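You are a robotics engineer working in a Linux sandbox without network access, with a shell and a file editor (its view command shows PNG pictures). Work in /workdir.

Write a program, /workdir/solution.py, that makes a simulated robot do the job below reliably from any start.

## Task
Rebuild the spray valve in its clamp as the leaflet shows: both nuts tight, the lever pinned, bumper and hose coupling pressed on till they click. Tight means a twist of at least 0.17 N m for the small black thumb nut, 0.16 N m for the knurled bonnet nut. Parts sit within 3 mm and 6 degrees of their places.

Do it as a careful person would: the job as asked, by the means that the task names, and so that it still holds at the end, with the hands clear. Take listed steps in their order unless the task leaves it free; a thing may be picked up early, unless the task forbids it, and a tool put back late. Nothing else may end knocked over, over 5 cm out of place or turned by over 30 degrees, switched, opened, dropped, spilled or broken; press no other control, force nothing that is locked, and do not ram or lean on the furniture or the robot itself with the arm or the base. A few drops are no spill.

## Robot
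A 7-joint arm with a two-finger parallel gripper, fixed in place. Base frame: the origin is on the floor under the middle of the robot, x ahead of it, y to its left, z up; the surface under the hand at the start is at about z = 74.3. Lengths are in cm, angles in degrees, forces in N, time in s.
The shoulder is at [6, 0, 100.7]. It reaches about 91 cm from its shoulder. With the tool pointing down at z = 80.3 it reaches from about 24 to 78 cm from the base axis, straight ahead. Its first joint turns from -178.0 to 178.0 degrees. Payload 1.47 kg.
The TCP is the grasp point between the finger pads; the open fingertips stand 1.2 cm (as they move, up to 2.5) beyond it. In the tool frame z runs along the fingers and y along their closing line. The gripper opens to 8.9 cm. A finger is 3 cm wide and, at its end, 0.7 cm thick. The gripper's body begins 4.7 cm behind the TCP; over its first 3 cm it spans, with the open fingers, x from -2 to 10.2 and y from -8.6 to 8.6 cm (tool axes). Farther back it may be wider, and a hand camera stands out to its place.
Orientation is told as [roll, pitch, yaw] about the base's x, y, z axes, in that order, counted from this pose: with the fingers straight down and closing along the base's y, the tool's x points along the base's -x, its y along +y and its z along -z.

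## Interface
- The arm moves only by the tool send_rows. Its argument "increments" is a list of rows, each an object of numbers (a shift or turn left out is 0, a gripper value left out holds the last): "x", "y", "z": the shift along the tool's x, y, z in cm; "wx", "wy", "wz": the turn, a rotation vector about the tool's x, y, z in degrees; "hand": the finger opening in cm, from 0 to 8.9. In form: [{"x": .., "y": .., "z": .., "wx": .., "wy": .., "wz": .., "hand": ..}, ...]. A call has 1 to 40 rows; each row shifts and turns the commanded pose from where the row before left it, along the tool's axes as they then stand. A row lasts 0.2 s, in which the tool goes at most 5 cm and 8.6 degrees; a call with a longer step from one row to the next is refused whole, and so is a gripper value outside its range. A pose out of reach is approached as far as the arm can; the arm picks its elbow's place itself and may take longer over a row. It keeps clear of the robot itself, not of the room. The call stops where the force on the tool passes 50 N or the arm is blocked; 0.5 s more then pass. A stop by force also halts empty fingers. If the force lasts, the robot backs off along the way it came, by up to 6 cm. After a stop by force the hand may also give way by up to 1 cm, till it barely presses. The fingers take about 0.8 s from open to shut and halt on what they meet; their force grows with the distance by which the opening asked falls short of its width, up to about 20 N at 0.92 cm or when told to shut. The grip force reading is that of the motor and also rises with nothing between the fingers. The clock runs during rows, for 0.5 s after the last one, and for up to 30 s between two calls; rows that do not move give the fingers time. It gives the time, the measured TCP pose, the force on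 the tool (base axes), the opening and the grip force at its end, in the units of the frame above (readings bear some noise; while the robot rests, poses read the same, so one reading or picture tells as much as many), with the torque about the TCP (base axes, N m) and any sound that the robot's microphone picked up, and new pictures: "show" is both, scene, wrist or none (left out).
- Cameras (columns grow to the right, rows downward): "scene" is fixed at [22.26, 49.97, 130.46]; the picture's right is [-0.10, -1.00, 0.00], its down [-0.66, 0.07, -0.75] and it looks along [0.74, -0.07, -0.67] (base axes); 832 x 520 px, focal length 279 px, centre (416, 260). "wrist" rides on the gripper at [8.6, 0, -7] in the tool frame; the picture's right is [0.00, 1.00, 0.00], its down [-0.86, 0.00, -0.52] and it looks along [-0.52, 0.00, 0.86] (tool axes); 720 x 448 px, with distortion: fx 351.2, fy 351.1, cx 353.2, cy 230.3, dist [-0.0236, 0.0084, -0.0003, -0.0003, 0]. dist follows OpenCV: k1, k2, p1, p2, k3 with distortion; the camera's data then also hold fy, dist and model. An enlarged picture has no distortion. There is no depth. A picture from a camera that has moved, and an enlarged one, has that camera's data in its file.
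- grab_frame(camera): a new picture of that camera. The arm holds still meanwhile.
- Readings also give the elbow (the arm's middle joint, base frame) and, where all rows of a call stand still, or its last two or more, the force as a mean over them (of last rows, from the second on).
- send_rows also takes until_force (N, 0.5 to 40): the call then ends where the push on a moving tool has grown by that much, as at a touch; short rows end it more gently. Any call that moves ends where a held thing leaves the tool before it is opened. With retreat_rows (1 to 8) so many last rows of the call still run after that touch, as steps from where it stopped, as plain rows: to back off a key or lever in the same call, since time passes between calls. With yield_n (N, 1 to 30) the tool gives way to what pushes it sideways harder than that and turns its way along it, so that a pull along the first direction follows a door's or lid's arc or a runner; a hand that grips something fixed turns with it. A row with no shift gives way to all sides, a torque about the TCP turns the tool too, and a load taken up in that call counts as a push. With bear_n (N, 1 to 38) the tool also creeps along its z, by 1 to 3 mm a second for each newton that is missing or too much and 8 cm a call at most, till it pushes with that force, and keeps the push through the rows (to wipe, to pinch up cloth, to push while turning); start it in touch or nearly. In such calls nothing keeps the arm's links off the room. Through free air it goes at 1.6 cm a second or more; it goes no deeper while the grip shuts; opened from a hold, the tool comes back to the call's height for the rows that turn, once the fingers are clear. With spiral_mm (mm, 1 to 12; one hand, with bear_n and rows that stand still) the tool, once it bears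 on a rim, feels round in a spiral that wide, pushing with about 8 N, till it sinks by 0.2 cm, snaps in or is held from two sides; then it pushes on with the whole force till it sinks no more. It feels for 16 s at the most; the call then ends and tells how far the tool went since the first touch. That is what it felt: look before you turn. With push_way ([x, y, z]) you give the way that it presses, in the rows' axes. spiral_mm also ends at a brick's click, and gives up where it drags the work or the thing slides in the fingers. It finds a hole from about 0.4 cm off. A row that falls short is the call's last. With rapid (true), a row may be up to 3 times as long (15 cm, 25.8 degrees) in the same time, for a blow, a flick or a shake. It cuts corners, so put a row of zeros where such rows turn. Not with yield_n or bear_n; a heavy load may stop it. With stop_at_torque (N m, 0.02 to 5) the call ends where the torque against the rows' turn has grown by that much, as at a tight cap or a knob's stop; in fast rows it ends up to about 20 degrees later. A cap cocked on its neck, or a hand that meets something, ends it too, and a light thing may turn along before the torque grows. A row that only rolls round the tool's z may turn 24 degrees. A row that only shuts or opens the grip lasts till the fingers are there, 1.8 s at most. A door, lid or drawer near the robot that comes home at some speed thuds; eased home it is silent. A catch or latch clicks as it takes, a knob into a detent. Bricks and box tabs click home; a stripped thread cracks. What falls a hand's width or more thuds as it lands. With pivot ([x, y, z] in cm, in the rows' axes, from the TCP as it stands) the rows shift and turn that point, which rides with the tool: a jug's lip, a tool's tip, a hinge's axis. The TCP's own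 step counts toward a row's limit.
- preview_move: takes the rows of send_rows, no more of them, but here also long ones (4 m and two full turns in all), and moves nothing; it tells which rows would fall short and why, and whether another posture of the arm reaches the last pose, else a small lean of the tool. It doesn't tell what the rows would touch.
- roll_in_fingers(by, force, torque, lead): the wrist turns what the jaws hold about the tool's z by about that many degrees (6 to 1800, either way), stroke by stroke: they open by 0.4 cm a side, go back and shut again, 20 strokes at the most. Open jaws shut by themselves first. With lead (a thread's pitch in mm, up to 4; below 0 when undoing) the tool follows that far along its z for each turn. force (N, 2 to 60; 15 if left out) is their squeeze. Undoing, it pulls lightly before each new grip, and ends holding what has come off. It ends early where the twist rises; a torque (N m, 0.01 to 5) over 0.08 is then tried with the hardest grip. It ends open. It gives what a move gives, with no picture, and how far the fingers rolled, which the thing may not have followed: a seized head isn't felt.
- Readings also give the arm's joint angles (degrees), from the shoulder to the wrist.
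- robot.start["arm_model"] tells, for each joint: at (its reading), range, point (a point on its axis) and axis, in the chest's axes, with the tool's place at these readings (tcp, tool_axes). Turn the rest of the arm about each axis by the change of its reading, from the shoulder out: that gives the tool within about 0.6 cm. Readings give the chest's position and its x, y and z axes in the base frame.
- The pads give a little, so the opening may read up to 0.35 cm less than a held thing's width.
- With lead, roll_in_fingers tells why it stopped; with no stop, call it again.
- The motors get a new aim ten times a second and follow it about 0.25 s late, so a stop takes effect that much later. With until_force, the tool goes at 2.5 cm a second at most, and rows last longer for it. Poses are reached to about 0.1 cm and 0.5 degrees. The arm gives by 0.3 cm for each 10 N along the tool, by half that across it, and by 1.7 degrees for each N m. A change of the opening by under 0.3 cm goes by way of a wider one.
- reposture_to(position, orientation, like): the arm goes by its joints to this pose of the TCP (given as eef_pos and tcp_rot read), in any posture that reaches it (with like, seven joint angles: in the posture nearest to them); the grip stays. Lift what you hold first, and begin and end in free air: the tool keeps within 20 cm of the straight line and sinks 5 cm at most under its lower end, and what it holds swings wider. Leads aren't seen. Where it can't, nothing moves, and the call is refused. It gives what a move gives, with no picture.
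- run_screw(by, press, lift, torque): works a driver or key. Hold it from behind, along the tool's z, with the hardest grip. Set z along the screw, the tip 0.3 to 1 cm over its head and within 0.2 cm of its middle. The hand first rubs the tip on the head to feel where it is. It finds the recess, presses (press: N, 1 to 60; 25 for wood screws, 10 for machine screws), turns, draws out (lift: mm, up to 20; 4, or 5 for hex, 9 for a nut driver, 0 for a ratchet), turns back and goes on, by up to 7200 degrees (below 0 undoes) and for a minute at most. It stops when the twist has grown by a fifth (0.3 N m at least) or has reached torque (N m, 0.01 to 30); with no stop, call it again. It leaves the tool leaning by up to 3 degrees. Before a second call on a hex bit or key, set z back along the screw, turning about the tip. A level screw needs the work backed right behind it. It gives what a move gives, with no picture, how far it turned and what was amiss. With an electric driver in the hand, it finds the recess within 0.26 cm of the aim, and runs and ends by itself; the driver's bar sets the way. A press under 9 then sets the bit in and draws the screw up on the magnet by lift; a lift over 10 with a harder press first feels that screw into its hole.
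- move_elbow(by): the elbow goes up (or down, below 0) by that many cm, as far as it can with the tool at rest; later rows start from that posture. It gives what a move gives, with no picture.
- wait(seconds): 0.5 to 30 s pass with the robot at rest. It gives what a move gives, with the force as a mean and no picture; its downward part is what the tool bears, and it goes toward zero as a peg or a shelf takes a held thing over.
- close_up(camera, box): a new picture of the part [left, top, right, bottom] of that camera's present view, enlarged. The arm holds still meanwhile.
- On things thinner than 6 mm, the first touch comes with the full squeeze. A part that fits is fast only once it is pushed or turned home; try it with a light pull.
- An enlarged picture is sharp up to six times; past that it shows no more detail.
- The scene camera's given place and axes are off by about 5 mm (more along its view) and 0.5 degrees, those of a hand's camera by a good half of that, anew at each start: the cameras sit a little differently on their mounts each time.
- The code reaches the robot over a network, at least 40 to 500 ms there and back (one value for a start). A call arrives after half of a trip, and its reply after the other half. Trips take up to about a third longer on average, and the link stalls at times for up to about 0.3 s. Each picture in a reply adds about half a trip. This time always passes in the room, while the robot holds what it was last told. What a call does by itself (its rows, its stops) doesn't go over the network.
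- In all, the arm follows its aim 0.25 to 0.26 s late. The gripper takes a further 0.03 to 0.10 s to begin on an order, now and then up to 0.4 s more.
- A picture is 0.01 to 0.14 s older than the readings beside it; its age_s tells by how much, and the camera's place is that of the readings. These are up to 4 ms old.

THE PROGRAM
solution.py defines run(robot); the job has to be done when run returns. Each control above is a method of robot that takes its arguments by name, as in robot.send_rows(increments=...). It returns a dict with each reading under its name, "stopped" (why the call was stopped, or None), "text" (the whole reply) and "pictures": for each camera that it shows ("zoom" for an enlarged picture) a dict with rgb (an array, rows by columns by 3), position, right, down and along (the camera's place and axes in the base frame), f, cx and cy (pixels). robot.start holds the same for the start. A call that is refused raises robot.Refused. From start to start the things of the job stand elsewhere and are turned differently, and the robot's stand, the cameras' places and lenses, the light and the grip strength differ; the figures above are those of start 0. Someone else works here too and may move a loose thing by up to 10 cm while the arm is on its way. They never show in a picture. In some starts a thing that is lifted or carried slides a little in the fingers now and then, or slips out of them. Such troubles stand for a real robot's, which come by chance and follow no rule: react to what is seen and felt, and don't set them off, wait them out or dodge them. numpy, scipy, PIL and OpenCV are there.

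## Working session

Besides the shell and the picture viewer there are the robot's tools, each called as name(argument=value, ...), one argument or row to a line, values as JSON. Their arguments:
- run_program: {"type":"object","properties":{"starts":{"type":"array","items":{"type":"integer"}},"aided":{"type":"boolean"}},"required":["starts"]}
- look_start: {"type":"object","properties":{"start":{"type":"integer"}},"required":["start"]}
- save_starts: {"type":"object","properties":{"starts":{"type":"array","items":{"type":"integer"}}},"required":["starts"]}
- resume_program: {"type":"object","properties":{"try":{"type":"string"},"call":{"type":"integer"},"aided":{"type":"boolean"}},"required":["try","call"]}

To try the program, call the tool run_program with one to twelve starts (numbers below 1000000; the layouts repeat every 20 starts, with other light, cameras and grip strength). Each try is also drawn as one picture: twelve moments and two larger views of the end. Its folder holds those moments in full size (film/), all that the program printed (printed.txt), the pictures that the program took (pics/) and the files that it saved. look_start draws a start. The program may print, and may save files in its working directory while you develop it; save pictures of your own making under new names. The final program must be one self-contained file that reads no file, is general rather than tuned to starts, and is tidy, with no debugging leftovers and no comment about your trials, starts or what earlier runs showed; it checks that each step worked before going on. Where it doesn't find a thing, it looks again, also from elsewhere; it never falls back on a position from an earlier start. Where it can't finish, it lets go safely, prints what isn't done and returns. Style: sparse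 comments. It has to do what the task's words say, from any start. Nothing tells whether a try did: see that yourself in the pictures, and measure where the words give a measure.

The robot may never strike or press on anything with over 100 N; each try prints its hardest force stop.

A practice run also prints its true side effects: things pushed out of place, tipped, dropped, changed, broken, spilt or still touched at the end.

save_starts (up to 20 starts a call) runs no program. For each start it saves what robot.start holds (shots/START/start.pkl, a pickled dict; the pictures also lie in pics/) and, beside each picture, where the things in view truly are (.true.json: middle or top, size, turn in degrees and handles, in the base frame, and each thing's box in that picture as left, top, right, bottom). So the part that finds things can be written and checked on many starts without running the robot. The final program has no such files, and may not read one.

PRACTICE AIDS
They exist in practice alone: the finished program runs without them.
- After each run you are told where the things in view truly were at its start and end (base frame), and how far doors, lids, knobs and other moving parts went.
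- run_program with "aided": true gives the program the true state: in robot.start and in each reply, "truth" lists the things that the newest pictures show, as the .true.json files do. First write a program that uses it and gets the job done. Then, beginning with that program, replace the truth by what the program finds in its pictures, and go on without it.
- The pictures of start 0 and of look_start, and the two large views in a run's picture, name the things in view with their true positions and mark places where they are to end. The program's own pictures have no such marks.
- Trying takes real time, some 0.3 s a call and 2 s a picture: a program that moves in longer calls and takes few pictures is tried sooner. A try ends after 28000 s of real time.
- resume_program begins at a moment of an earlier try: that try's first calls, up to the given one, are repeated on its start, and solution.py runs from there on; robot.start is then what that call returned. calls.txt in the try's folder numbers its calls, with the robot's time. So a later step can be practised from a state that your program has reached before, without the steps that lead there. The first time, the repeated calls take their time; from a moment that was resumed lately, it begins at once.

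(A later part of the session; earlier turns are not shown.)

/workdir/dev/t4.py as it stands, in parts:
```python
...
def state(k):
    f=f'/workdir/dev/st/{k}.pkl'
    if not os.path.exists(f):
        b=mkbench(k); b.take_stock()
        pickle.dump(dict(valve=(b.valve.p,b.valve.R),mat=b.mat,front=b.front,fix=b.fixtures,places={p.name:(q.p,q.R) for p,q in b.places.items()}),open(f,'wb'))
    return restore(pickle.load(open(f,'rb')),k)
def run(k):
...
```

```bash
cd /workdir/dev; cat p5_bench.py p6_grasp.py
```

```text
GRID = np.stack(np.meshgrid(np.arange(-24, 54, 0.25), np.arange(-34, 17, 0.25), [0.0]), -1)[:, :, 0]


class Bench:
    """Finds the valve and keeps what is known about the things round it."""

    def __init__(self, arm):
        self.arm = arm
        self.valve = None
        self.views = []
        self.mat = self.front = None
        self.fixtures = np.zeros((0, 3))
        self.places = {}
        self.seated = []

    def likely_places(self):
        """Where green mats show in the first pictures, then a sweep across the arm's reach."""
        arm, patches = self.arm, []
        for picture in arm.robot.start["pictures"].values():
            patches += green_patches(View(picture, stated_camera(picture)), arm.level)
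        for _, points in sorted(patches, key=lambda patch: -patch[0]):
            near = points[np.linalg.norm(points[:, :2] - arm.shoulder[:2], axis=1) < 80]
            if len(near) > len(points) / 2:
                yield np.percentile(near, [3, 97], axis=0).mean(0)
        for bearing in (0, 35, -35, 70, -70):
            yield flat(arm.shoulder) + turn(Z * bearing) @ [55, 0, arm.level]

    def find_valve(self):
        arm = self.arm
        for place in self.likely_places():
            for _ in range(2):
                view = arm.look(place, place + 42 * Z - 8 * unit(flat(place - arm.shoulder)), slack=5)
                patches = green_patches(view, arm.level)
                if not patches:
                    break
                gain = white_gain(view.rgb)
                arm.balance = arm.balance * gain
                self.valve = spot_valve(view.recoloured(gain), arm.level)
                if self.valve is not None and self.calibrate():
                    return
                place = np.percentile(patches[0][1], [3, 97], axis=0).mean(0)
        raise GiveUp("the valve was not found")

    def calibrate(self):
        """Measures the valve's pose and the camera's mounting from views all round."""
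        arm, sights, count = self.arm, [], 0
        for twist, pitch, offset, distance in ((180, 15, 25, 22), (90, -20, 18, 17), (110, 25, 45, 17),
                                               (180, -15, 14, 17), (250, 25, 45, 17), (270, -20, 18, 17),
                                               (270, 10, 35, 24), (180, 25, 45, 17), (90, 10, 35, 24)):
            target = self.valve([BORE_X / 2, 0, BOSS_TOP])
            R = attitude(twist + heading(target - arm.shoulder)) @ turn(Y * pitch)
            pose = Pose(target - R @ (MOUNT.p + distance * turn(-Y * offset) @ Z), R)
            arm.travel(arm.pulled_in(pose + Z * max(0.0, arm.level + CARRY - pose.p[2])))
            before = len(sights)
            for view, wanted in ((arm.picture(target, 7), range(5)), (arm.picture(self.valve(MARKS[5]), 2), [5])):
                for k, pixel in sight_marks(view, self.valve, 0.8 if count < 2 else 0.3):
                    if k in wanted:
                        sights.append((view.tool @ MOUNT, k, (pixel - view.centre) / view.f))
            count += len(sights) - before >= 4
            if count:
                self.valve, arm.mount_error, misses = adjust(sights, self.valve)
                if count >= 6 and np.median(misses) < 0.03:
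                    arm.level = self.valve.p[2]
                    self.sights = sights
                    return True
            elif twist == 110:
                break
        return False

    def survey(self, shift=(0, 0)):
        """Pictures of the whole bench round the valve."""
        self.views = []
        for x, y in ((-7, 4), (15, 4), (37, 4), (37, -17), (15, -17), (-7, -17)):
            place = self.valve([x + shift[0], y + shift[1], 0])
            self.views.append(self.arm.look(place, place + 26 * Z, slack=10))
        if self.mat is None:
            self.map_bench()
        self.take_stock()

    def holds(self, point):
        x, y, _ = self.valve.inv()(point)
        return self.mat[0, 0] - 4 < x < 54 and self.front - 1.2 < y < 17

    def on_mat(self, points, inset=0.0):
        q = self.valve.inv()(points)[..., :2]
        return ((q > self.mat[0] + inset) & (q < self.mat[1] - inset)).all(-1)

    def level_at(self, points, inset=0.0):
        return self.valve.p[2] - MAT_THICKNESS * ~self.on_mat(points, inset)

    def blockers(self, but=None):
        """The meshes of the valve and of every other part whose place is known."""
        return [mesh.moved(self.valve) for mesh in VALVE] + [
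            mesh.moved(pose) for part, pose in self.places.items() if part is not but for mesh in part.meshes]

    def shows_mat(self, points):
        """For each point, whether some view sees the bare mat behind it."""
        bare = np.zeros(points.shape[:-1], bool)
        for view in self.views:
            pixels = view.project(points)
            ahead = (points - view.camera.p) @ view.camera.axis > 5
            bare |= ahead & view.inside(pixels, 1) & (sample(view.colour("green"), pixels) > 0.04)
        return bare

    def map_bench(self):
        """Sets the white balance on the bench top and finds the mat's and the bench's edges."""
        points, colours = self.valve(GRID), []
        for view in self.views:
            pixels = view.project(points)
            colours.append(np.where(view.inside(pixels)[..., None], sample(view.rgb, pixels), 0))
        colours = np.array(colours)
        gain = white_gain(colours[colours.any(-1) & (GRID[..., 0] > -12)])
        self.arm.balance = self.arm.balance * gain
        for view in self.views:
            view.recoloured(gain)
        green = self.shows_mat(points)
        cells = max(blobs(cv2.morphologyEx(np.uint8(green), cv2.MORPH_OPEN, np.ones((5, 5)))), key=len)
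        self.mat = np.percentile(GRID[cells[:, 1], cells[:, 0], :2], [0.3, 99.7], axis=0) + [[-0.1], [0.1]]
        top = green | ((colours * gain).min(-1) > 115).any(0)
        self.front = GRID[top.mean(1) > 0.5, 0, 1].min()

    def take_stock(self):
        """Maps the loose parts and whatever else stands on the mat."""
        self.places = {part: self.places[part] for part in self.seated}
        blockers = self.blockers()
        options = [(score, part, fit.pose) for part in PARTS if part not in self.places and part is not SPRING
                   for score, fit in search(self.views, part, self, blockers)]
        for score, part, pose in sorted(options, key=lambda option: -option[0]):
            if part not in self.places and not self.taken(part, pose):
                self.places[part] = pose
        if SPRING not in self.places:
            for _, fit in search(self.views, SPRING, self, self.blockers())[:1]:
                self.places[SPRING] = fit.pose
        solid, points = self.on_mat(self.valve(GRID), 0.6), []
        for height in (0.05, 0.4, 0.8, 1.3, 1.8, 2.3, 2.8):
            solid &= ~self.shows_mat(self.valve(GRID + height * Z))
            points.append(self.valve(GRID[solid] + height * Z))
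        points = np.concatenate(points)
        known = np.concatenate([self.valve(VALVE_POINTS)] + [pose(part.points) for part, pose in self.places.items()])
        self.fixtures = points[cKDTree(known[:, :2]).query(points[:, :2])[0] > 0.5]

    def taken(self, part, pose):
        return any(norm(flat(place(other.centre) - pose(part.centre))) < 1.8
                   for other, place in self.places.items() if other is not part and other not in self.seated)

    def obstacles(self, but=None):
        return np.concatenate([self.valve(VALVE_POINTS), self.fixtures]
                              + [pose(part.points) for part, pose in self.places.items() if part is not but])

    def eyes(self, part, pose):
        """Two camera places, well apart, from which the part is in plain sight."""
        middle, points = pose(part.centre), pose(cloud(part.shown, 0.5))
        obstacles = self.obstacles(part)
        obstacles = obstacles[np.linalg.norm(obstacles - middle, axis=1) < 16]
        options = []
        for bearing in range(0, 360, 30):
            for slant in (18, 32):
                way = turn(Z * bearing) @ turn(Y * slant) @ Z
                eye = middle + way * (self.valve.p[2] + 23 - middle[2]) / way[2]
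                ahead = obstacles[(obstacles - middle) @ way > 0.4]
                gaps = cKDTree(unit(ahead - eye)).query(unit(points - eye))[0] if len(ahead) else np.ones(1)
                tool = self.arm.camera_pose(middle, eye, 20)
                cost = 6 * (gaps < 0.02).mean() + self.arm.effort(tool) / 8 + 3 * (not self.clears_leaflet(tool))
                options.append((cost, way, eye))
        pairs = [(a[0] + b[0] + max(0.0, 45 - angle(a[1], b[1])) / 12, a[2], b[2])
                 for a in options for b in options if a[0] <= b[0]]
        return min(pairs, key=lambda pair: pair[0])[1:]

    def clears_leaflet(self, tool):
        q = (self.valve.inv() @ tool)(HAND_CORNERS)
        return bool((q[:, 1] < self.mat[1, 1] + 4.5 + 0.65 * q[:, 2]).all())

    def inspect(self, part, guess):
        """The part's pose from two close views of where it should be, or None."""
        middle, views = guess(part.centre), []
        half = part.extent * 0.8 + 1.6
        for eye in self.eyes(part, guess):
            views.append(self.arm.look(middle, eye, half))
        self.close_views = views
        for score, fit in search(views, part, self, self.blockers(part))[:1]:
            if score > 0.45:
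                return self.laid_flat(views, part, fit)
        return None

    def laid_flat(self, views, part, fit):
        """The fit with the part flat on the bench, unless the views speak against that."""
        rest = min(part.rests, key=lambda rest: abs(rest.axis[2] - fit.pose.axis[2]) + abs(
            self.level_at(fit.pose.p) + rest.p[2] - fit.pose.p[2]))
        middle, R = fit.pose(part.centre), swing(fit.pose.R @ rest.R[2], Z) @ fit.pose.R
        middle[2] = self.level_at(middle) + rest(part.centre)[2]
        upward = R[2] ** 2
        slack = np.r_[0.3 - 0.28 * upward, 8 * upward * [1, 1, part is LEVER]]
        level = fit_part(views, part, Pose(middle - R @ part.centre, R), slack, 0.3, self.blockers(part))
        return level if level.quality > fit.quality - 0.08 else fit

    def leads(self, part):
        """Places at which to look for the part, from ever wider searches."""
        last = self.places.pop(part, None)
        if last is not None:
            yield last
            middle = last(part.centre)
            self.views = [self.arm.look(middle, eye + 4 * Z, slack=8) for eye in self.eyes(part, last)]
        for shift in (None, (0, 0), (4, 3), (-4, -3)):
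            if shift:
                self.survey(shift)
                self.places.pop(part, None)
            for _, fit in search(self.views, part, self, self.blockers())[:3]:
                yield fit.pose

    def locate(self, part):
        for guess in self.leads(part):
            fit = self.inspect(part, guess)
            if fit:
                self.places[part] = fit.pose
                return fit.pose
        raise GiveUp(f"the {part.name} was not found")

    def free_spot(self, part, near):
        """A bare place on the mat, within easy reach, with room for the part and the hand."""
        points = self.valve(GRID[::4, ::4].reshape(-1, 3))
        points = points[self.on_mat(points, part.extent / 2 + 2.5)]
        room = cKDTree(self.obstacles(part)[:, :2]).query(points[:, :2])[0]
        reach = np.linalg.norm((points - self.arm.shoulder)[:, :2], axis=1)
        return points[np.argmax(np.minimum(room, part.extent + 5) - 0.03 * np.linalg.norm(points - near, axis=1)
                                - 0.3 * np.maximum(abs(reach - 52) - 10, 0))]
# ---------------------------------------------------------------- choosing a grasp

SPOTS = np.stack(np.meshgrid(np.arange(-26, 27) * 0.08, [0.0], np.arange(-2.0, 0.6, 0.04)), -1).reshape(-1, 3)
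STEEPEST = 58


@dataclass
class Plan:
    cost: float
    start: Pose                 # the part where it lies, turned so that the fingers close along its y
    grasp: Pose                 # the tool in that frame
    width: float
    opening: float
    goal: Pose = None           # the part where it is to go, turned likewise


def cheapest(plans):
    return min((plan for plan in plans if plan and plan.cost < np.inf), key=lambda plan: plan.cost, default=None)


def hand_blocks(width, opening):
    """Boxes (x0, x1, y0, y1, z1) round the hand, mirrored in y and endless behind; the pads come first."""
    tip, inner, outer = fingertip(width), width / 2, opening / 2
    return np.array([(-1.5, 1.5, inner, outer + 0.72, tip), (-1.5, 1.5, inner, outer + 1.4, tip - 2),
                     (-1.75, 1.75, inner, outer + 2, tip - 3.3), (-2, 2, -1, 5.3 + 0.9 * outer, tip - 4.8),
                     (-2, 3.7, -1, 5.2, -4.2), (3, 10.8, -1, 4.6, -6), (-5.7, 0, -1, 1.8, -7), (-5, 5, -1, 5, -11)])


def clearance(tool, blocks, points):
    x, y, z = tool.inv()(points).T[:, :, None]
    x0, x1, y0, y1, z1 = blocks.T
    y = abs(y)
    return float(np.maximum(np.maximum(np.maximum(x0 - x, x - x1), np.maximum(y0 - y, y - y1)), z - z1).min(initial=9))


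def pad_corners(width):
    tip = fingertip(width)
    return np.array([(a * x, b * (width / 2 + y), tip - z) for a in (-1, 1) for b in (-1, 1) for y in (0, 0.72)
                     for x, z in ((1.2, 0), (1.5, 0.3), (1.5, 2))])


def pad_spots(hold, bare, R):
    """Places of the tool, turned by R in the part's frame, at which the pads hold it, with their costs.

    They come in three groups, each with the best first: anywhere on the pads, and near either edge.
    """
    middle, length = np.array([hold.x, 0, (hold.low + hold.high) / 2]), hold.high - hold.low
    x, _, z = (SPOTS[:, None] + np.linspace(-0.5, 0.5, 15)[:, None] * length * R[2]).T
    margin = np.minimum(np.minimum(1.5 - abs(x), -z), np.minimum((1.2 - abs(x) - z) / 1.41, 2.5 + z))
    overlap = np.clip(margin / 0.35, 0, 1).mean(0)
    places = middle - (SPOTS + fingertip(hold.width) * Z) @ R.T
    costs = -2 * np.log(overlap + 1e-6) + 0.4 * abs(SPOTS[:, 0]) - 0.2 * SPOTS[:, 2]
    fine = (overlap * length > 0.1) & (places[:, 2] + (pad_corners(hold.width) @ R[2]).min() > bare - 0.02)
    for group in (fine, fine & (SPOTS[:, 0] > 0.9), fine & (SPOTS[:, 0] < -0.9)):
        order = np.argsort(costs[group])
        if len(order):
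            yield places[group][order], costs[group][order]


def rolled(part, pose):
    return [pose @ Pose(R=turn(Z * roll)) for roll in range(0, 360, 360 if part is LEVER else 10)]


class Planner:
    """Weighs the ways to take a part and bring it somewhere, by reach, room and firmness."""

    def __init__(self, bench, part, shunned=()):
        self.bench, self.arm, self.part, self.shunned = bench, bench.arm, part, shunned
        self.points = bench.obstacles(part)

    def near(self, pose):
        points = self.points[np.linalg.norm(self.points - pose.p, axis=1) < 22]
        return points[np.unique(np.round(points / 0.3), axis=0, return_index=True)[1]]

    def reach_cost(self, tool):
        strain, tilt = self.arm.strain(tool), angle(tool.axis, -Z)
        if strain > 1.2 or tilt > STEEPEST or not self.bench.clears_leaflet(tool):
            return np.inf
        failures = sum(norm(tool.p - other.p) < 3 and np.trace(tool.R.T @ other.R) > 2.8 for other in self.shunned)
        return 4 * strain ** 2 + tilt / 20 + 5 * failures

    def room_cost(self, tool, blocks, points):
        corners = [(x, side * y1, z1) for x0, x1, _, y1, z1 in blocks[-7:] for x in (x0, x1) for side in (-1, 1)]
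        room = min(clearance(tool, blocks, points), tool(corners)[:, 2].min() - self.arm.level - 0.2)
        return np.inf if room < -0.1 else 3 * max(0.0, 1 - room / 0.8) ** 2 + 6 * max(0.0, 1 - room / 0.2)

    def picks(self, starts, hold, bare, R, points):
        corners, floor = pad_corners(hold.width) @ R.T, self.part.cradle - 0.02
        starts = [start for start in starts if angle(start.R @ R[:, 2], -Z) < STEEPEST]
        groups = list(pad_spots(hold, bare, R)) if starts else []
        for start in starts:
            for (places, costs), (gap, price) in product(groups, ((1.4, 0), (0.8, 0.6))):
                tips = start(corners + places[0])
                lowest = (tips[:, 2] - self.bench.level_at(tips, -0.2)).min() + (places - places[0]) @ start.R[2]
                k = np.argmax(lowest > floor)
                grasp = Pose(places[k], R)
                cost = costs[k] + price + self.reach_cost(start @ grasp)
                if lowest[k] > floor and cost < np.inf:
                    room = self.room_cost(start @ grasp, hand_blocks(hold.width, hold.width + gap), points)
                    yield Plan(cost + room, start, grasp, hold.width, hold.width + gap)
                    if room == 0 and price == 0:
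                        break

    def place(self, plan, goals, way, points, limit=np.inf):
        """The plan with the handiest of the goals, if that costs less than the limit."""
        blocks, best = hand_blocks(plan.width, plan.width + 0.9)[1:], None
        for goal in goals:
            tools = [goal @ (plan.grasp + shift) for shift in way]
            cost = plan.cost + max(self.reach_cost(tool) for tool in tools)
            if cost < limit:
                cost += max(self.room_cost(tool, blocks, points) for tool in tools)
                if cost < limit:
                    best, limit = replace(plan, cost=cost, goal=goal), cost
        return best

    def best(self, pose, goals, way, holds, bare):
        part, best = self.part, None
        starts = rolled(part, pose)
        if part.reversible and abs(pose.axis[2]) < 0.7:
            starts += rolled(part, pose @ Pose(2 * part.centre, turn(180 * Y)))
        here, there = self.near(pose), self.near(goals[0])
        if part in (SLEEVE, COUPLING, PIN):
            here = here[(cKDTree(pose(part.points)).query(here)[0] > 2.0) | (here[:, 2] > self.arm.level + 3)]
        for hold, lean, back in product(holds, sorted(range(-135, 136, 5), key=abs), (0, 180)[:1 + (part is LEVER)]):
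            R = turn(Z * back) @ DOWN @ turn(Y * lean)
            if min(angle(goal.R @ R[:, 2], -Z) for goal in goals) < STEEPEST:
                plans = sorted(self.picks(starts, hold, bare, R, here), key=lambda plan: plan.cost)
                for plan in plans[:3]:
                    best = self.place(plan, goals, way, there, best.cost if best else np.inf) or best
        return best

    def to_seat(self, pose):
        part = self.part
        way = part.drop * Z, (part.entry + 0.5) * Z
        return self.best(pose, rolled(part, self.bench.valve @ part.seat), way, part.holds[:1], part.bare)

    def on_bench(self, near, rests):
        """Poses of the part on a free spot."""
        part, spot = self.part, self.bench.free_spot(self.part, near)
        poses = [Pose(spot, turn(Z * yaw)) @ rest @ Pose(R=turn(Z * roll)) for rest in rests for yaw in range(0, 360, 20)
                 for roll in ((0, 180) if abs(rest.axis[2]) < 0.5 else (0,))]
        return [pose + flat(spot - pose(part.points.mean(0))) for pose in poses]

    def to_bench(self, pose):
        part = self.part
        bare = {LEVER: LEVER.bare, PIN: PIN.bare}.get(part, 0.08)
        return self.best(pose, self.on_bench(pose.p, [part.rests[-(part is PIN)]]), [0 * Z], part.holds, bare)

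    def way_out(self, plan):
        """The shortest sideways shift after which the part can be drawn up."""
        tool, body = plan.start @ plan.grasp, plan.start(self.part.points)
        if self.part is PIN and plan.start.p[2] > self.arm.level + 1.2:
            return 3.3 * plan.start.axis
        points = self.near(plan.start)
        points = points[points[:, 2] > body[:, 2].min() + 0.4]
        beside, above = cKDTree(points), cKDTree(points[points[:, 2] > body[:, 2].max() + 0.3])
        blocks = hand_blocks(plan.width, plan.width)
        for length, bearing in [(0, 0)] + list(product((1, 2, 4, 6, 8, 10), range(0, 360, 20))):
            way = turn(Z * bearing) @ X
            slide = [0.4 * Z + way * s for s in np.arange(1, length + 0.1, 0.5)]
            lift = [way * length - tool.axis * s for s in np.arange(0.5, 10, 0.4)]
            if (all(above.query(body + shift)[0].min() > 0.35 for shift in lift)
                    and all(beside.query(body + shift)[0].min() > 0.35 and self.arm.strain(tool + shift) < 1.2
                            and clearance(tool + shift, blocks, points) > 0.1 for shift in slide)):
                return way * length + 0.4 * Z * (length > 0)
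        return np.zeros(3)
```

```bash
cd /workdir/dev; cat p7_job.py d4.py dbg.py mk.sh lg.sh t4.py lib.py
```

```text
# ---------------------------------------------------------------- the job

class Job:
    def __init__(self, robot):
        self.arm = Arm(robot)
        self.bench = Bench(self.arm)
        self.part = self.held = None

    def locate(self, part):
        bench = self.bench
        for shift in ((0, 0), (4, 3), (-4, -3)):
            fit = bench.inspect(part, bench.places[part]) if part in bench.places else None
            if fit:
                bench.places[part] = fit.pose
                return fit.pose
            bench.survey(shift)
        raise GiveUp(f"the {part.name} was not found")

    def pick(self, part, plan):
        arm, bench = self.arm, self.bench
        tool = plan.start @ plan.grasp
        height = fingertip(plan.opening) - (tool.inv() @ plan.start)(part.points)[:, 2].min()
        arm.travel(tool + -tool.axis * (height + 1.0), hand=plan.opening)
        view = arm.picture(plan.start(part.centre), part.radius + 1.2)
        fit = fit_part([view], part, plan.start, [0.2] * 3 + [0] * 3, 0.3, bench.blockers(part))
        NOTE('pre', part, view, fit, plan.start)
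        arm.move(tool, until_force=5)
        if not arm.at(tool, 0.25):
            raise Trouble(f"the fingers met something near the {part.name}")
        arm.grip(0)
        if not -0.5 < arm.opening - part.width < 0.15:
            raise Trouble(f"the fingers did not close on the {part.name}")
        self.part, self.held = part, arm.pose.inv() @ plan.start
        self.held = Pose(self.held.p * [1, 0, 1], plan.grasp.R.T)
        self.measure()
        if part is PIN:
            self.carry(arm.move, arm.pose + plan.start.axis * 3.3, step=0.5)
        self.carry(arm.move, arm.pose + -arm.pose.axis * 3, step=1)
        del bench.places[part]

    def carry(self, move, *poses, **options):
        arm, part = self.arm, self.part
        try:
            move(*poses, **options)
        finally:
            if arm.opening < part.width / 2 or "left the tool" in str(arm.stopped):
                below = arm.pose(self.held(part.centre))
                below[2] = self.bench.level_at(below)
                self.bench.places[part] = Pose(below, self.bench.valve.R) @ part.rests[0]
                self.part = None
                raise Trouble(f"the {part.name} slipped out")

    def measure(self):
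        arm, part = self.arm, self.part
        pose = arm.pose @ self.held
        view = arm.picture(pose(part.centre), part.radius + 0.8)
        fit = fit_part([view], part, view.tool @ self.held, [0.3, 0.03, 0.15, 0.5, 5, 0.5], 0.3)
        NOTE('held', part, view, fit, view.tool @ self.held)
        return view.tool.inv() @ fit.pose

    def tool_at(self, goal, short):
        return goal @ (self.held.inv() + short * Z)

    def short_of(self, goal):
        return float((goal.inv() @ self.arm.pose @ self.held).p[2])
def run(robot):
    job=begin(robot); arm,b=job.arm,job.bench
    for part in PARTS[:LAST]:
      if part in b.seated: continue
      save_state(job,part.name.replace(' ','')); LOG('==',part.name)
      for attempt in range(3):
       try:
        pose=job.locate(part); LOG('located',b.valve.inv()(tc(part,pose)),angle(pose.axis,Z),TR(part))
        plan=Planner(b,part).to_seat(pose)
        job.pick(part,plan); job.measure()
        up=Z*3*(abs(plan.goal.axis[2])<.5)
        job.carry(arm.travel,job.tool_at(plan.goal,part.entry+(0.6 if up.any() else 4))+up)
        job.measure()
        save_state(job,'over')
        t=job.tool_at(plan.goal,part.entry+0.3); job.carry(arm.move,t); sh=arm.settle(t,plan.goal.axis,job.held.p); job.measure()
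        arm.move(job.tool_at(plan.goal,part.drop or -0.3)+sh,until_force=4,step=0.25)
        LOG('short',job.short_of(plan.goal)); print(part.name,round(job.short_of(plan.goal),2),end='; ')
        save_state(job,'on')
        if part in (BUMPER,COUPLING):
            for f in (8,8,8):
                arm.move(job.tool_at(plan.goal,-1.0)+sh,until_force=f,step=0.1); LOG('short',job.short_of(plan.goal),arm.heard)
                if 'click' in arm.heard: break
            arm.heard=''
        if part in (THUMB_NUT,BONNET_NUT):
            for _ in range(3):
                r=arm.call('roll_in_fingers',by=1440,lead=1,torque=0.2); LOG(r['text']); arm.picture(plan.goal.p,3); LOG(TR(part))
                if arm.stopped: break
            for _ in range(4):
                r=arm.call('roll_in_fingers',by=40,lead=1,torque=0.3); LOG(r['text'])
        else: arm.grip(part.width+0.9)
        arm.move(arm.pose+-arm.pose.axis*4); arm.picture(plan.goal(part.centre),part.radius+2); LOG(TR(part))
        job.part=job.held=None; b.places[part]=b.valve@part.seat; b.seated.append(part)
        break
       except Trouble as e:
        print(e); LOG('TROUBLE',e); arm.call('wait',seconds=1); arm.picture(); LOG(TR(part))
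    save_state(job,'end')
def tc(part,pose):
    p=np.concatenate([m.points for m in part.meshes]); return pose((p.min(0)+p.max(0))/2)
LAST=11
import pickle, re
np.set_printoptions(precision=2, suppress=True, linewidth=200)
_log = open('log.txt', 'w')
N = [0]; TRUTH = {}; FRAME = [Pose()]
def LOG(*a):
    print(*a, file=_log, flush=True)
_call = Arm.call
def _logged(self, name, **a):
    reply = _call(self, name, **a)
    N[0] += 1
    for t in reply.get('truth') or []: TRUTH[t['name']] = t
    if 'eef_pos' in reply:
        q = FRAME[0].inv() @ self.pose
        yaw, tilt = yaw_and_tilt(q.R)
        opts = {k: (np.round(v, 2).tolist() if k != 'increments' else len(v)) for k, v in a.items() if k != 'show'}
        extra = {k: v for k, v in reply.items() if k not in ('stopped','text','time','eef_pos','tcp_rot','contact_force','moment','grip_width','gripper_force','joint angles','elbow','chest position','chest axes','pictures','truth') and 'joints allow' not in k}
        LOG(N[0], reply['time'], name[:4], str(opts).replace("'increments': ", '').replace("'", ''), q.p, round(yaw, 1), tilt[:2].round(1), 'F', (self.force @ FRAME[0].R).round(1), 'Mz', reply['moment'][2], 'w', self.opening, reply['gripper_force'], np.round(self.joints).astype(int).tolist(), self.stopped or '', extra or '')
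    else:
        LOG(N[0], name)
    return reply
Arm.call = _logged
def pack(v, bal):
    return dict(png=cv2.imencode('.png',(v.rgb/bal).round().clip(0,255).astype(np.uint8))[1].tobytes(), distance=v.f/v.density, f=v.f, cx=v.centre[0]+.5, cy=v.centre[1]+.5, cam=(v.camera.p,v.camera.R), tool=(v.tool.p,v.tool.R), opening=v.opening, bal=bal)
NOTES=[]
def NOTE(tag, part, view, fit, guess):
    d=guess.inv()@fit.pose
    LOG('  ',tag,part.name,'q%.2f L%.1f'%(fit.quality,fit.length),d.p,turn_of(d.R).round(1))
    with open('notes.pkl','ab') as f: pickle.dump(dict(tag=tag,n=N[0],part=part.name,view=pack(view,BAL[0].balance),fit=(fit.pose.p,fit.pose.R),guess=(guess.p,guess.R),truth=dict(TRUTH),valve=(FRAME[0].p,FRAME[0].R)),f)
BAL=[None]
def save_state(job,tag):
    b,a=job.bench,job.arm
    pickle.dump(dict(n=N[0],valve=(b.valve.p,b.valve.R),mat=b.mat,front=b.front,fix=b.fixtures.astype(np.float32),places={p.name:(q.p,q.R) for p,q in b.places.items()},
        seated=[p.name for p in b.seated],he=a.mount_error,bal=a.balance,off=a.offset(),shoulder=a.shoulder,part=job.part and job.part.name,held=job.held and (job.held.p,job.held.R)),open(f'state_{N[0]}_{tag}.pkl','wb'))
STATE=None
def begin(robot):
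    if STATE is None:
        job=Job(robot); BAL[0]=job.arm; job.bench.find_valve(); FRAME[0]=job.bench.valve; job.bench.survey(); return job
    import base64,zlib
    st=pickle.loads(zlib.decompress(base64.b64decode(STATE))); by={p.name:p for p in PARTS}
    robot.start.setdefault('arm_model',dict(point=[[6.,0,0]]))
    job=Job(robot); b,a=job.bench,job.arm; BAL[0]=a
    b.valve=FRAME[0]=Pose(*st['valve']); a.level=b.valve.p[2]; b.mat,b.front,b.fixtures=st['mat'],st['front'],st['fix'].astype(float)
    b.places={by[n]:Pose(*q) for n,q in st['places'].items()}; b.seated=[by[n] for n in st['seated']]
    a.mount_error,a.balance,a.offsets,a.shoulder=st['he'],st['bal'],[st['off']],st['shoulder']; a.note(robot.start); N[0]=st['n']
    if st['part']: job.part,job.held=by[st['part']],Pose(*st['held'])
    return job
def TR(part):
    t=TRUTH.get(dict(zip(PARTS,['face gasket','spray face','small black thumb nut','rubber bumper','valve spring','valve stem','knurled bonnet nut','grip sleeve','hose coupling','squeeze lever','pivot pin']))[part])
    return t and (FRAME[0].inv()(t['centre']).round(2).tolist(),{k:v for k,v in t.items() if k not in('name','centre','size','box','yaw','foot_top_z')})
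#!/bin/bash
# mk.sh script [state.pkl]
cd /workdir/dev; cat p[0-9]_*.py dbg.py $1 > ../solution.py
if [ -n "$2" ]; then python3 -c "
import base64,zlib,sys
print('STATE=%r'%base64.b64encode(zlib.compress(open('$2','rb').read())).decode())" >> ../solution.py; fi
python3 -c "import ast;ast.parse(open('../solution.py').read())"
#!/bin/bash
# lg.sh run from [to]
awk -v a=$2 -v b=${3:-99999} '{ if ($1+0>0) n=$1+0; if (n>=a && n<=b) print }' /workdir/runs/$1/log.txt | grep -v -E '^[0-9]+ close_up|^(time|eef_pos|tcp_rot|contact_force|moment|grip_width|gripper_force|joint angles|elbow|chest)' | sed -e "s/ {position.*} \[/ [/" -e "s/{'mean force'[^}]*}//" -e 's/  */ /g' -e 's/\[ /[/g' | if [ -z "$J" ]; then sed -E 's/ \[(-?[0-9]+, ){6}-?[0-9]+\]//'; else cat; fi | cut -c1-${W:-230}
from lib import *
import time,os
from multiprocessing import Pool
cv2.setNumThreads(1)
def state(k):
    f=f'/workdir/dev/st/{k}.pkl'
    if not os.path.exists(f):
        b=mkbench(k); b.take_stock()
        pickle.dump(dict(valve=(b.valve.p,b.valve.R),mat=b.mat,front=b.front,fix=b.fixtures,places={p.name:(q.p,q.R) for p,q in b.places.items()}),open(f,'wb'))
    return restore(pickle.load(open(f,'rb')),k)
def run(k):
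    b=state(k); out=[]
    for part in PARTS:
        if part not in b.places: out.append('none'); continue
        t=time.time(); pose=b.places[part]
        if part is not GASKET:
            ax=pose.axis if abs(pose.axis[2])<.5 else Z
            pose=Pose(pose.p,swing(pose.axis,unit(flat(ax)) if ax is not Z else Z)@pose.R)
        pl=Planner(b,part); p=pl.to_seat(pose); tag=''
        if p is None or p.cost>9: tag='R%.0f:'%(p.cost if p else 99); p=pl.to_bench(pose)
        if p is not None and norm(pl.way_out(p))>0 and part is not PIN: tag+='W%.0f:'%norm(pl.way_out(p))
        if p is None: out.append(part.name[:6]+' X')
        else:
            a,g=p.start@p.grasp,p.goal@p.grasp
            out.append(tag+f'{p.cost:.1f}'+(f'({part.name[:6]} {angle(a.axis,-Z):.0f}/{angle(g.axis,-Z):.0f})' if angle(a.axis,-Z)+angle(g.axis,-Z)>25 or p.cost>4 or tag else ''))
        b.places[part]=b.valve@part.seat; b.seated.append(part)
    return f'{k}: '+' '.join(out)+f' t{time.time()-t:.1f}'
if __name__=='__main__':
    os.makedirs('st',exist_ok=True)
    print('\n'.join(Pool(2).map(run,range(20))))
import pickle,sys,glob,json
for _f in sorted(glob.glob('/workdir/dev/p[0-9]_*.py')): exec(compile(open(_f).read(),_f,'exec'))
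from view import mont
np.set_printoptions(precision=3,suppress=True,linewidth=170)
def unpack(d):
    if 'png' in d: d=dict(d,rgb=cv2.imdecode(np.frombuffer(d['png'],np.uint8),1))
    return View(d,Pose(*d['cam']),Pose(*d['tool']),d['opening'],d['bal'],d.get('distance',28))
def show(view,items=(),gam=.8,crop=None):
    im=(255*(view.rgb.clip(0,255)/255.)**gam).astype(np.uint8)
    for meshes,pose in items:
        pts,_=outline(view,meshes,pose,np.zeros(im.shape[:2],np.uint8))
        for q in view.project(pose(pts)):
            cv2.circle(im,(int(q[0]*16),int(q[1]*16)),18,(255,0,255),-1,cv2.LINE_AA,4)
    return im
def survey(k):
    d=pickle.load(open(sorted(glob.glob(f'/workdir/runs/01[34]_start{k}/survey.pkl'))[-1],'rb'))
    return Pose(*d['valve'])+-0.15*Z,[unpack(dict(v,bal=v['bal']*np.array([74/62,1,84/76]))) for v in d['views']],d
def truths(k):
    th={}
    for c in ('scene','wrist'):
        for t in json.load(open(f'/workdir/shots/{k}/pics/000_{c}.true.json'))['things']: th[t['name']]=t
    return th
NAMES=dict(zip(PARTS,['face gasket','spray face','small black thumb nut','rubber bumper','valve spring','valve stem','knurled bonnet nut','grip sleeve','hose coupling','squeeze lever','pivot pin']))
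def tcentre(part,pose):
    p=np.concatenate([m.points for m in part.meshes]); return pose((p.min(0)+p.max(0))/2)
def mkbench(k):
    class Rb: start=pickle.load(open(f'/workdir/shots/{k}/start.pkl','rb'))
    b=Bench(Arm(Rb)); b.valve,b.views,d=survey(k); b.arm.level=b.valve.p[2]; b.map_bench(); return b
BYNAME={p.name:p for p in PARTS}
def restore(st,k=0):
    class Rb: start=pickle.load(open(f'/workdir/shots/{k%20}/start.pkl','rb'))
    b=Bench(Arm(Rb)); b.valve=Pose(*st['valve']); b.arm.level=b.valve.p[2]; b.mat,b.front,b.fixtures=st['mat'],st['front'],st['fix']
    b.places={BYNAME[n]:Pose(*q) for n,q in st['places'].items()}; b.views=[unpack(v) for v in st.get('views',[])]; return b
def notes(run):
    out=[]
    for fn in sorted(glob.glob(f'/workdir/runs/{run}/notes.pkl')):
        with open(fn,'rb') as f:
            while True:
                try: out.append(dict(pickle.load(f),run=fn.split('/')[-2]))
                except EOFError: break
    return out
def overlay(v,part,pose,gam=.7):
    im=(255*(v.rgb.clip(0,255)/255.)**gam).astype(np.uint8)
    for meshes,col in ((part.shown,(255,0,255)),(part.tail,(0,255,255))):
        if not meshes: continue
        pts,_=outline(v,meshes,pose,v.hand_mask())
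        for q in v.project(pose(pts)): cv2.circle(im,(int(q[0]*16),int(q[1]*16)),20,col,-1,cv2.LINE_AA,4)
    cs,_=cv2.findContours(v.hand_mask(),cv2.RETR_EXTERNAL,cv2.CHAIN_APPROX_NONE)
    for c in cs:
        for q in c[::8,0]: cv2.circle(im,tuple(int(a) for a in q),1,(255,255,0),-1)
    return im
```

```bash
cd /workdir/dev; ls -la st; cat > prof.py <<'E'
from t4 import *
import cProfile,pstats,sys
k=int(sys.argv[1])
t=time.time(); b=state(k); print('state',time.time()-t)
pr=cProfile.Profile(); pr.enable(); t=time.time(); print(run(k),time.time()-t); pr.disable()
pstats.Stats(pr).sort_stats('cumulative').print_stats(18)
E
OPENBLAS_NUM_THREADS=1 timeout 300 python3 prof.py 0 2>&1 | cut -c1-200 | tail -32
```

```text
total 380
drwxr-xr-x 2 agent agent  4096 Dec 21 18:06 .
drwxr-xr-x 3 agent agent  4096 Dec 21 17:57 ..
-rw-r--r-- 1 agent agent 23329 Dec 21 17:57 0.pkl
-rw-r--r-- 1 agent agent 21937 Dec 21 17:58 1.pkl
-rw-r--r-- 1 agent agent 23185 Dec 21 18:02 10.pkl
-rw-r--r-- 1 agent agent 14137 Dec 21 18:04 11.pkl
-rw-r--r-- 1 agent agent 20617 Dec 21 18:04 12.pkl
-rw-r--r-- 1 agent agent 18697 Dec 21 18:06 13.pkl
-rw-r--r-- 1 agent agent 22777 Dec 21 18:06 14.pkl
-rw-r--r-- 1 agent agent 20641 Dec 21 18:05 15.pkl
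-rw-r--r-- 1 agent agent 19297 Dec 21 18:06 16.pkl
-rw-r--r-- 1 agent agent 16753 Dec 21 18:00 2.pkl
-rw-r--r-- 1 agent agent 22249 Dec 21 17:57 3.pkl
-rw-r--r-- 1 agent agent 21145 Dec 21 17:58 4.pkl
-rw-r--r-- 1 agent agent 22369 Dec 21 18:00 5.pkl
-rw-r--r-- 1 agent agent 21577 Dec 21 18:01 6.pkl
-rw-r--r-- 1 agent agent 14089 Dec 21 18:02 7.pkl
-rw-r--r-- 1 agent agent 19585 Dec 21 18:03 8.pkl
-rw-r--r-- 1 agent agent 20161 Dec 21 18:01 9.pkl
state 0.0053141117095947266
0: 2.7 0.9 2.2 1.0 R99:10.2(spring 50/40) 2.2 5.7(bonnet 40/40) 0.6 1.5 0.7 2.0 t10.0 80.60688662528992
         32383040 function calls (32179555 primitive calls) in 80.607 seconds

   Ordered by: cumulative time
   List reduced from 173 to 18 due to restriction <18>

   ncalls  tottime  percall  cumtime  percall filename:lineno(function)
        1    0.001    0.001   80.607   80.607 /workdir/dev/t4.py:11(run)
       12    0.042    0.004   80.392    6.699 /workdir/dev/p6_grasp.py:116(best)
       11    0.001    0.000   79.213    7.201 /workdir/dev/p6_grasp.py:132(to_seat)
    80288    0.632    0.000   60.761    0.001 /workdir/dev/p6_grasp.py:75(reach_cost)
    80288    0.724    0.000   53.893    0.001 /workdir/dev/p2_arm.py:92(strain)
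      857    0.256    0.000   42.318    0.049 /workdir/dev/p6_grasp.py:104(place)
118035/61193    0.115    0.000   41.169    0.001 {built-in method builtins.max}
    84423    0.093    0.000   40.699    0.000 /workdir/dev/p6_grasp.py:109(<genexpr>)
488053/341410    0.471    0.000   37.207    0.000 {built-in method builtins.sorted}
    13478    1.415    0.000   36.889    0.003 /workdir/dev/p6_grasp.py:87(picks)
    80288    0.276    0.000   26.255    0.000 /workdir/dev/p2_arm.py:77(twist)
    80288    1.010    0.000   25.003    0.000 /workdir/dev/p2_arm.py:16(yaw_and_tilt)
    80288    2.400    0.000   22.426    0.000 /workdir/dev/p2_arm.py:86(wrist_bend)
    80298    0.571    0.000   18.026    0.000 /workdir/dev/p0_head.py:54(swing)
   276174    2.432    0.000   13.851    0.000 /workdir/dev/p0_head.py:50(angle)
   793226    3.864    0.000   12.246    0.000 /workdir/dev/p0_head.py:33(unit)
   243219   11.512    0.000   11.512    0.000 {Rodrigues}
```

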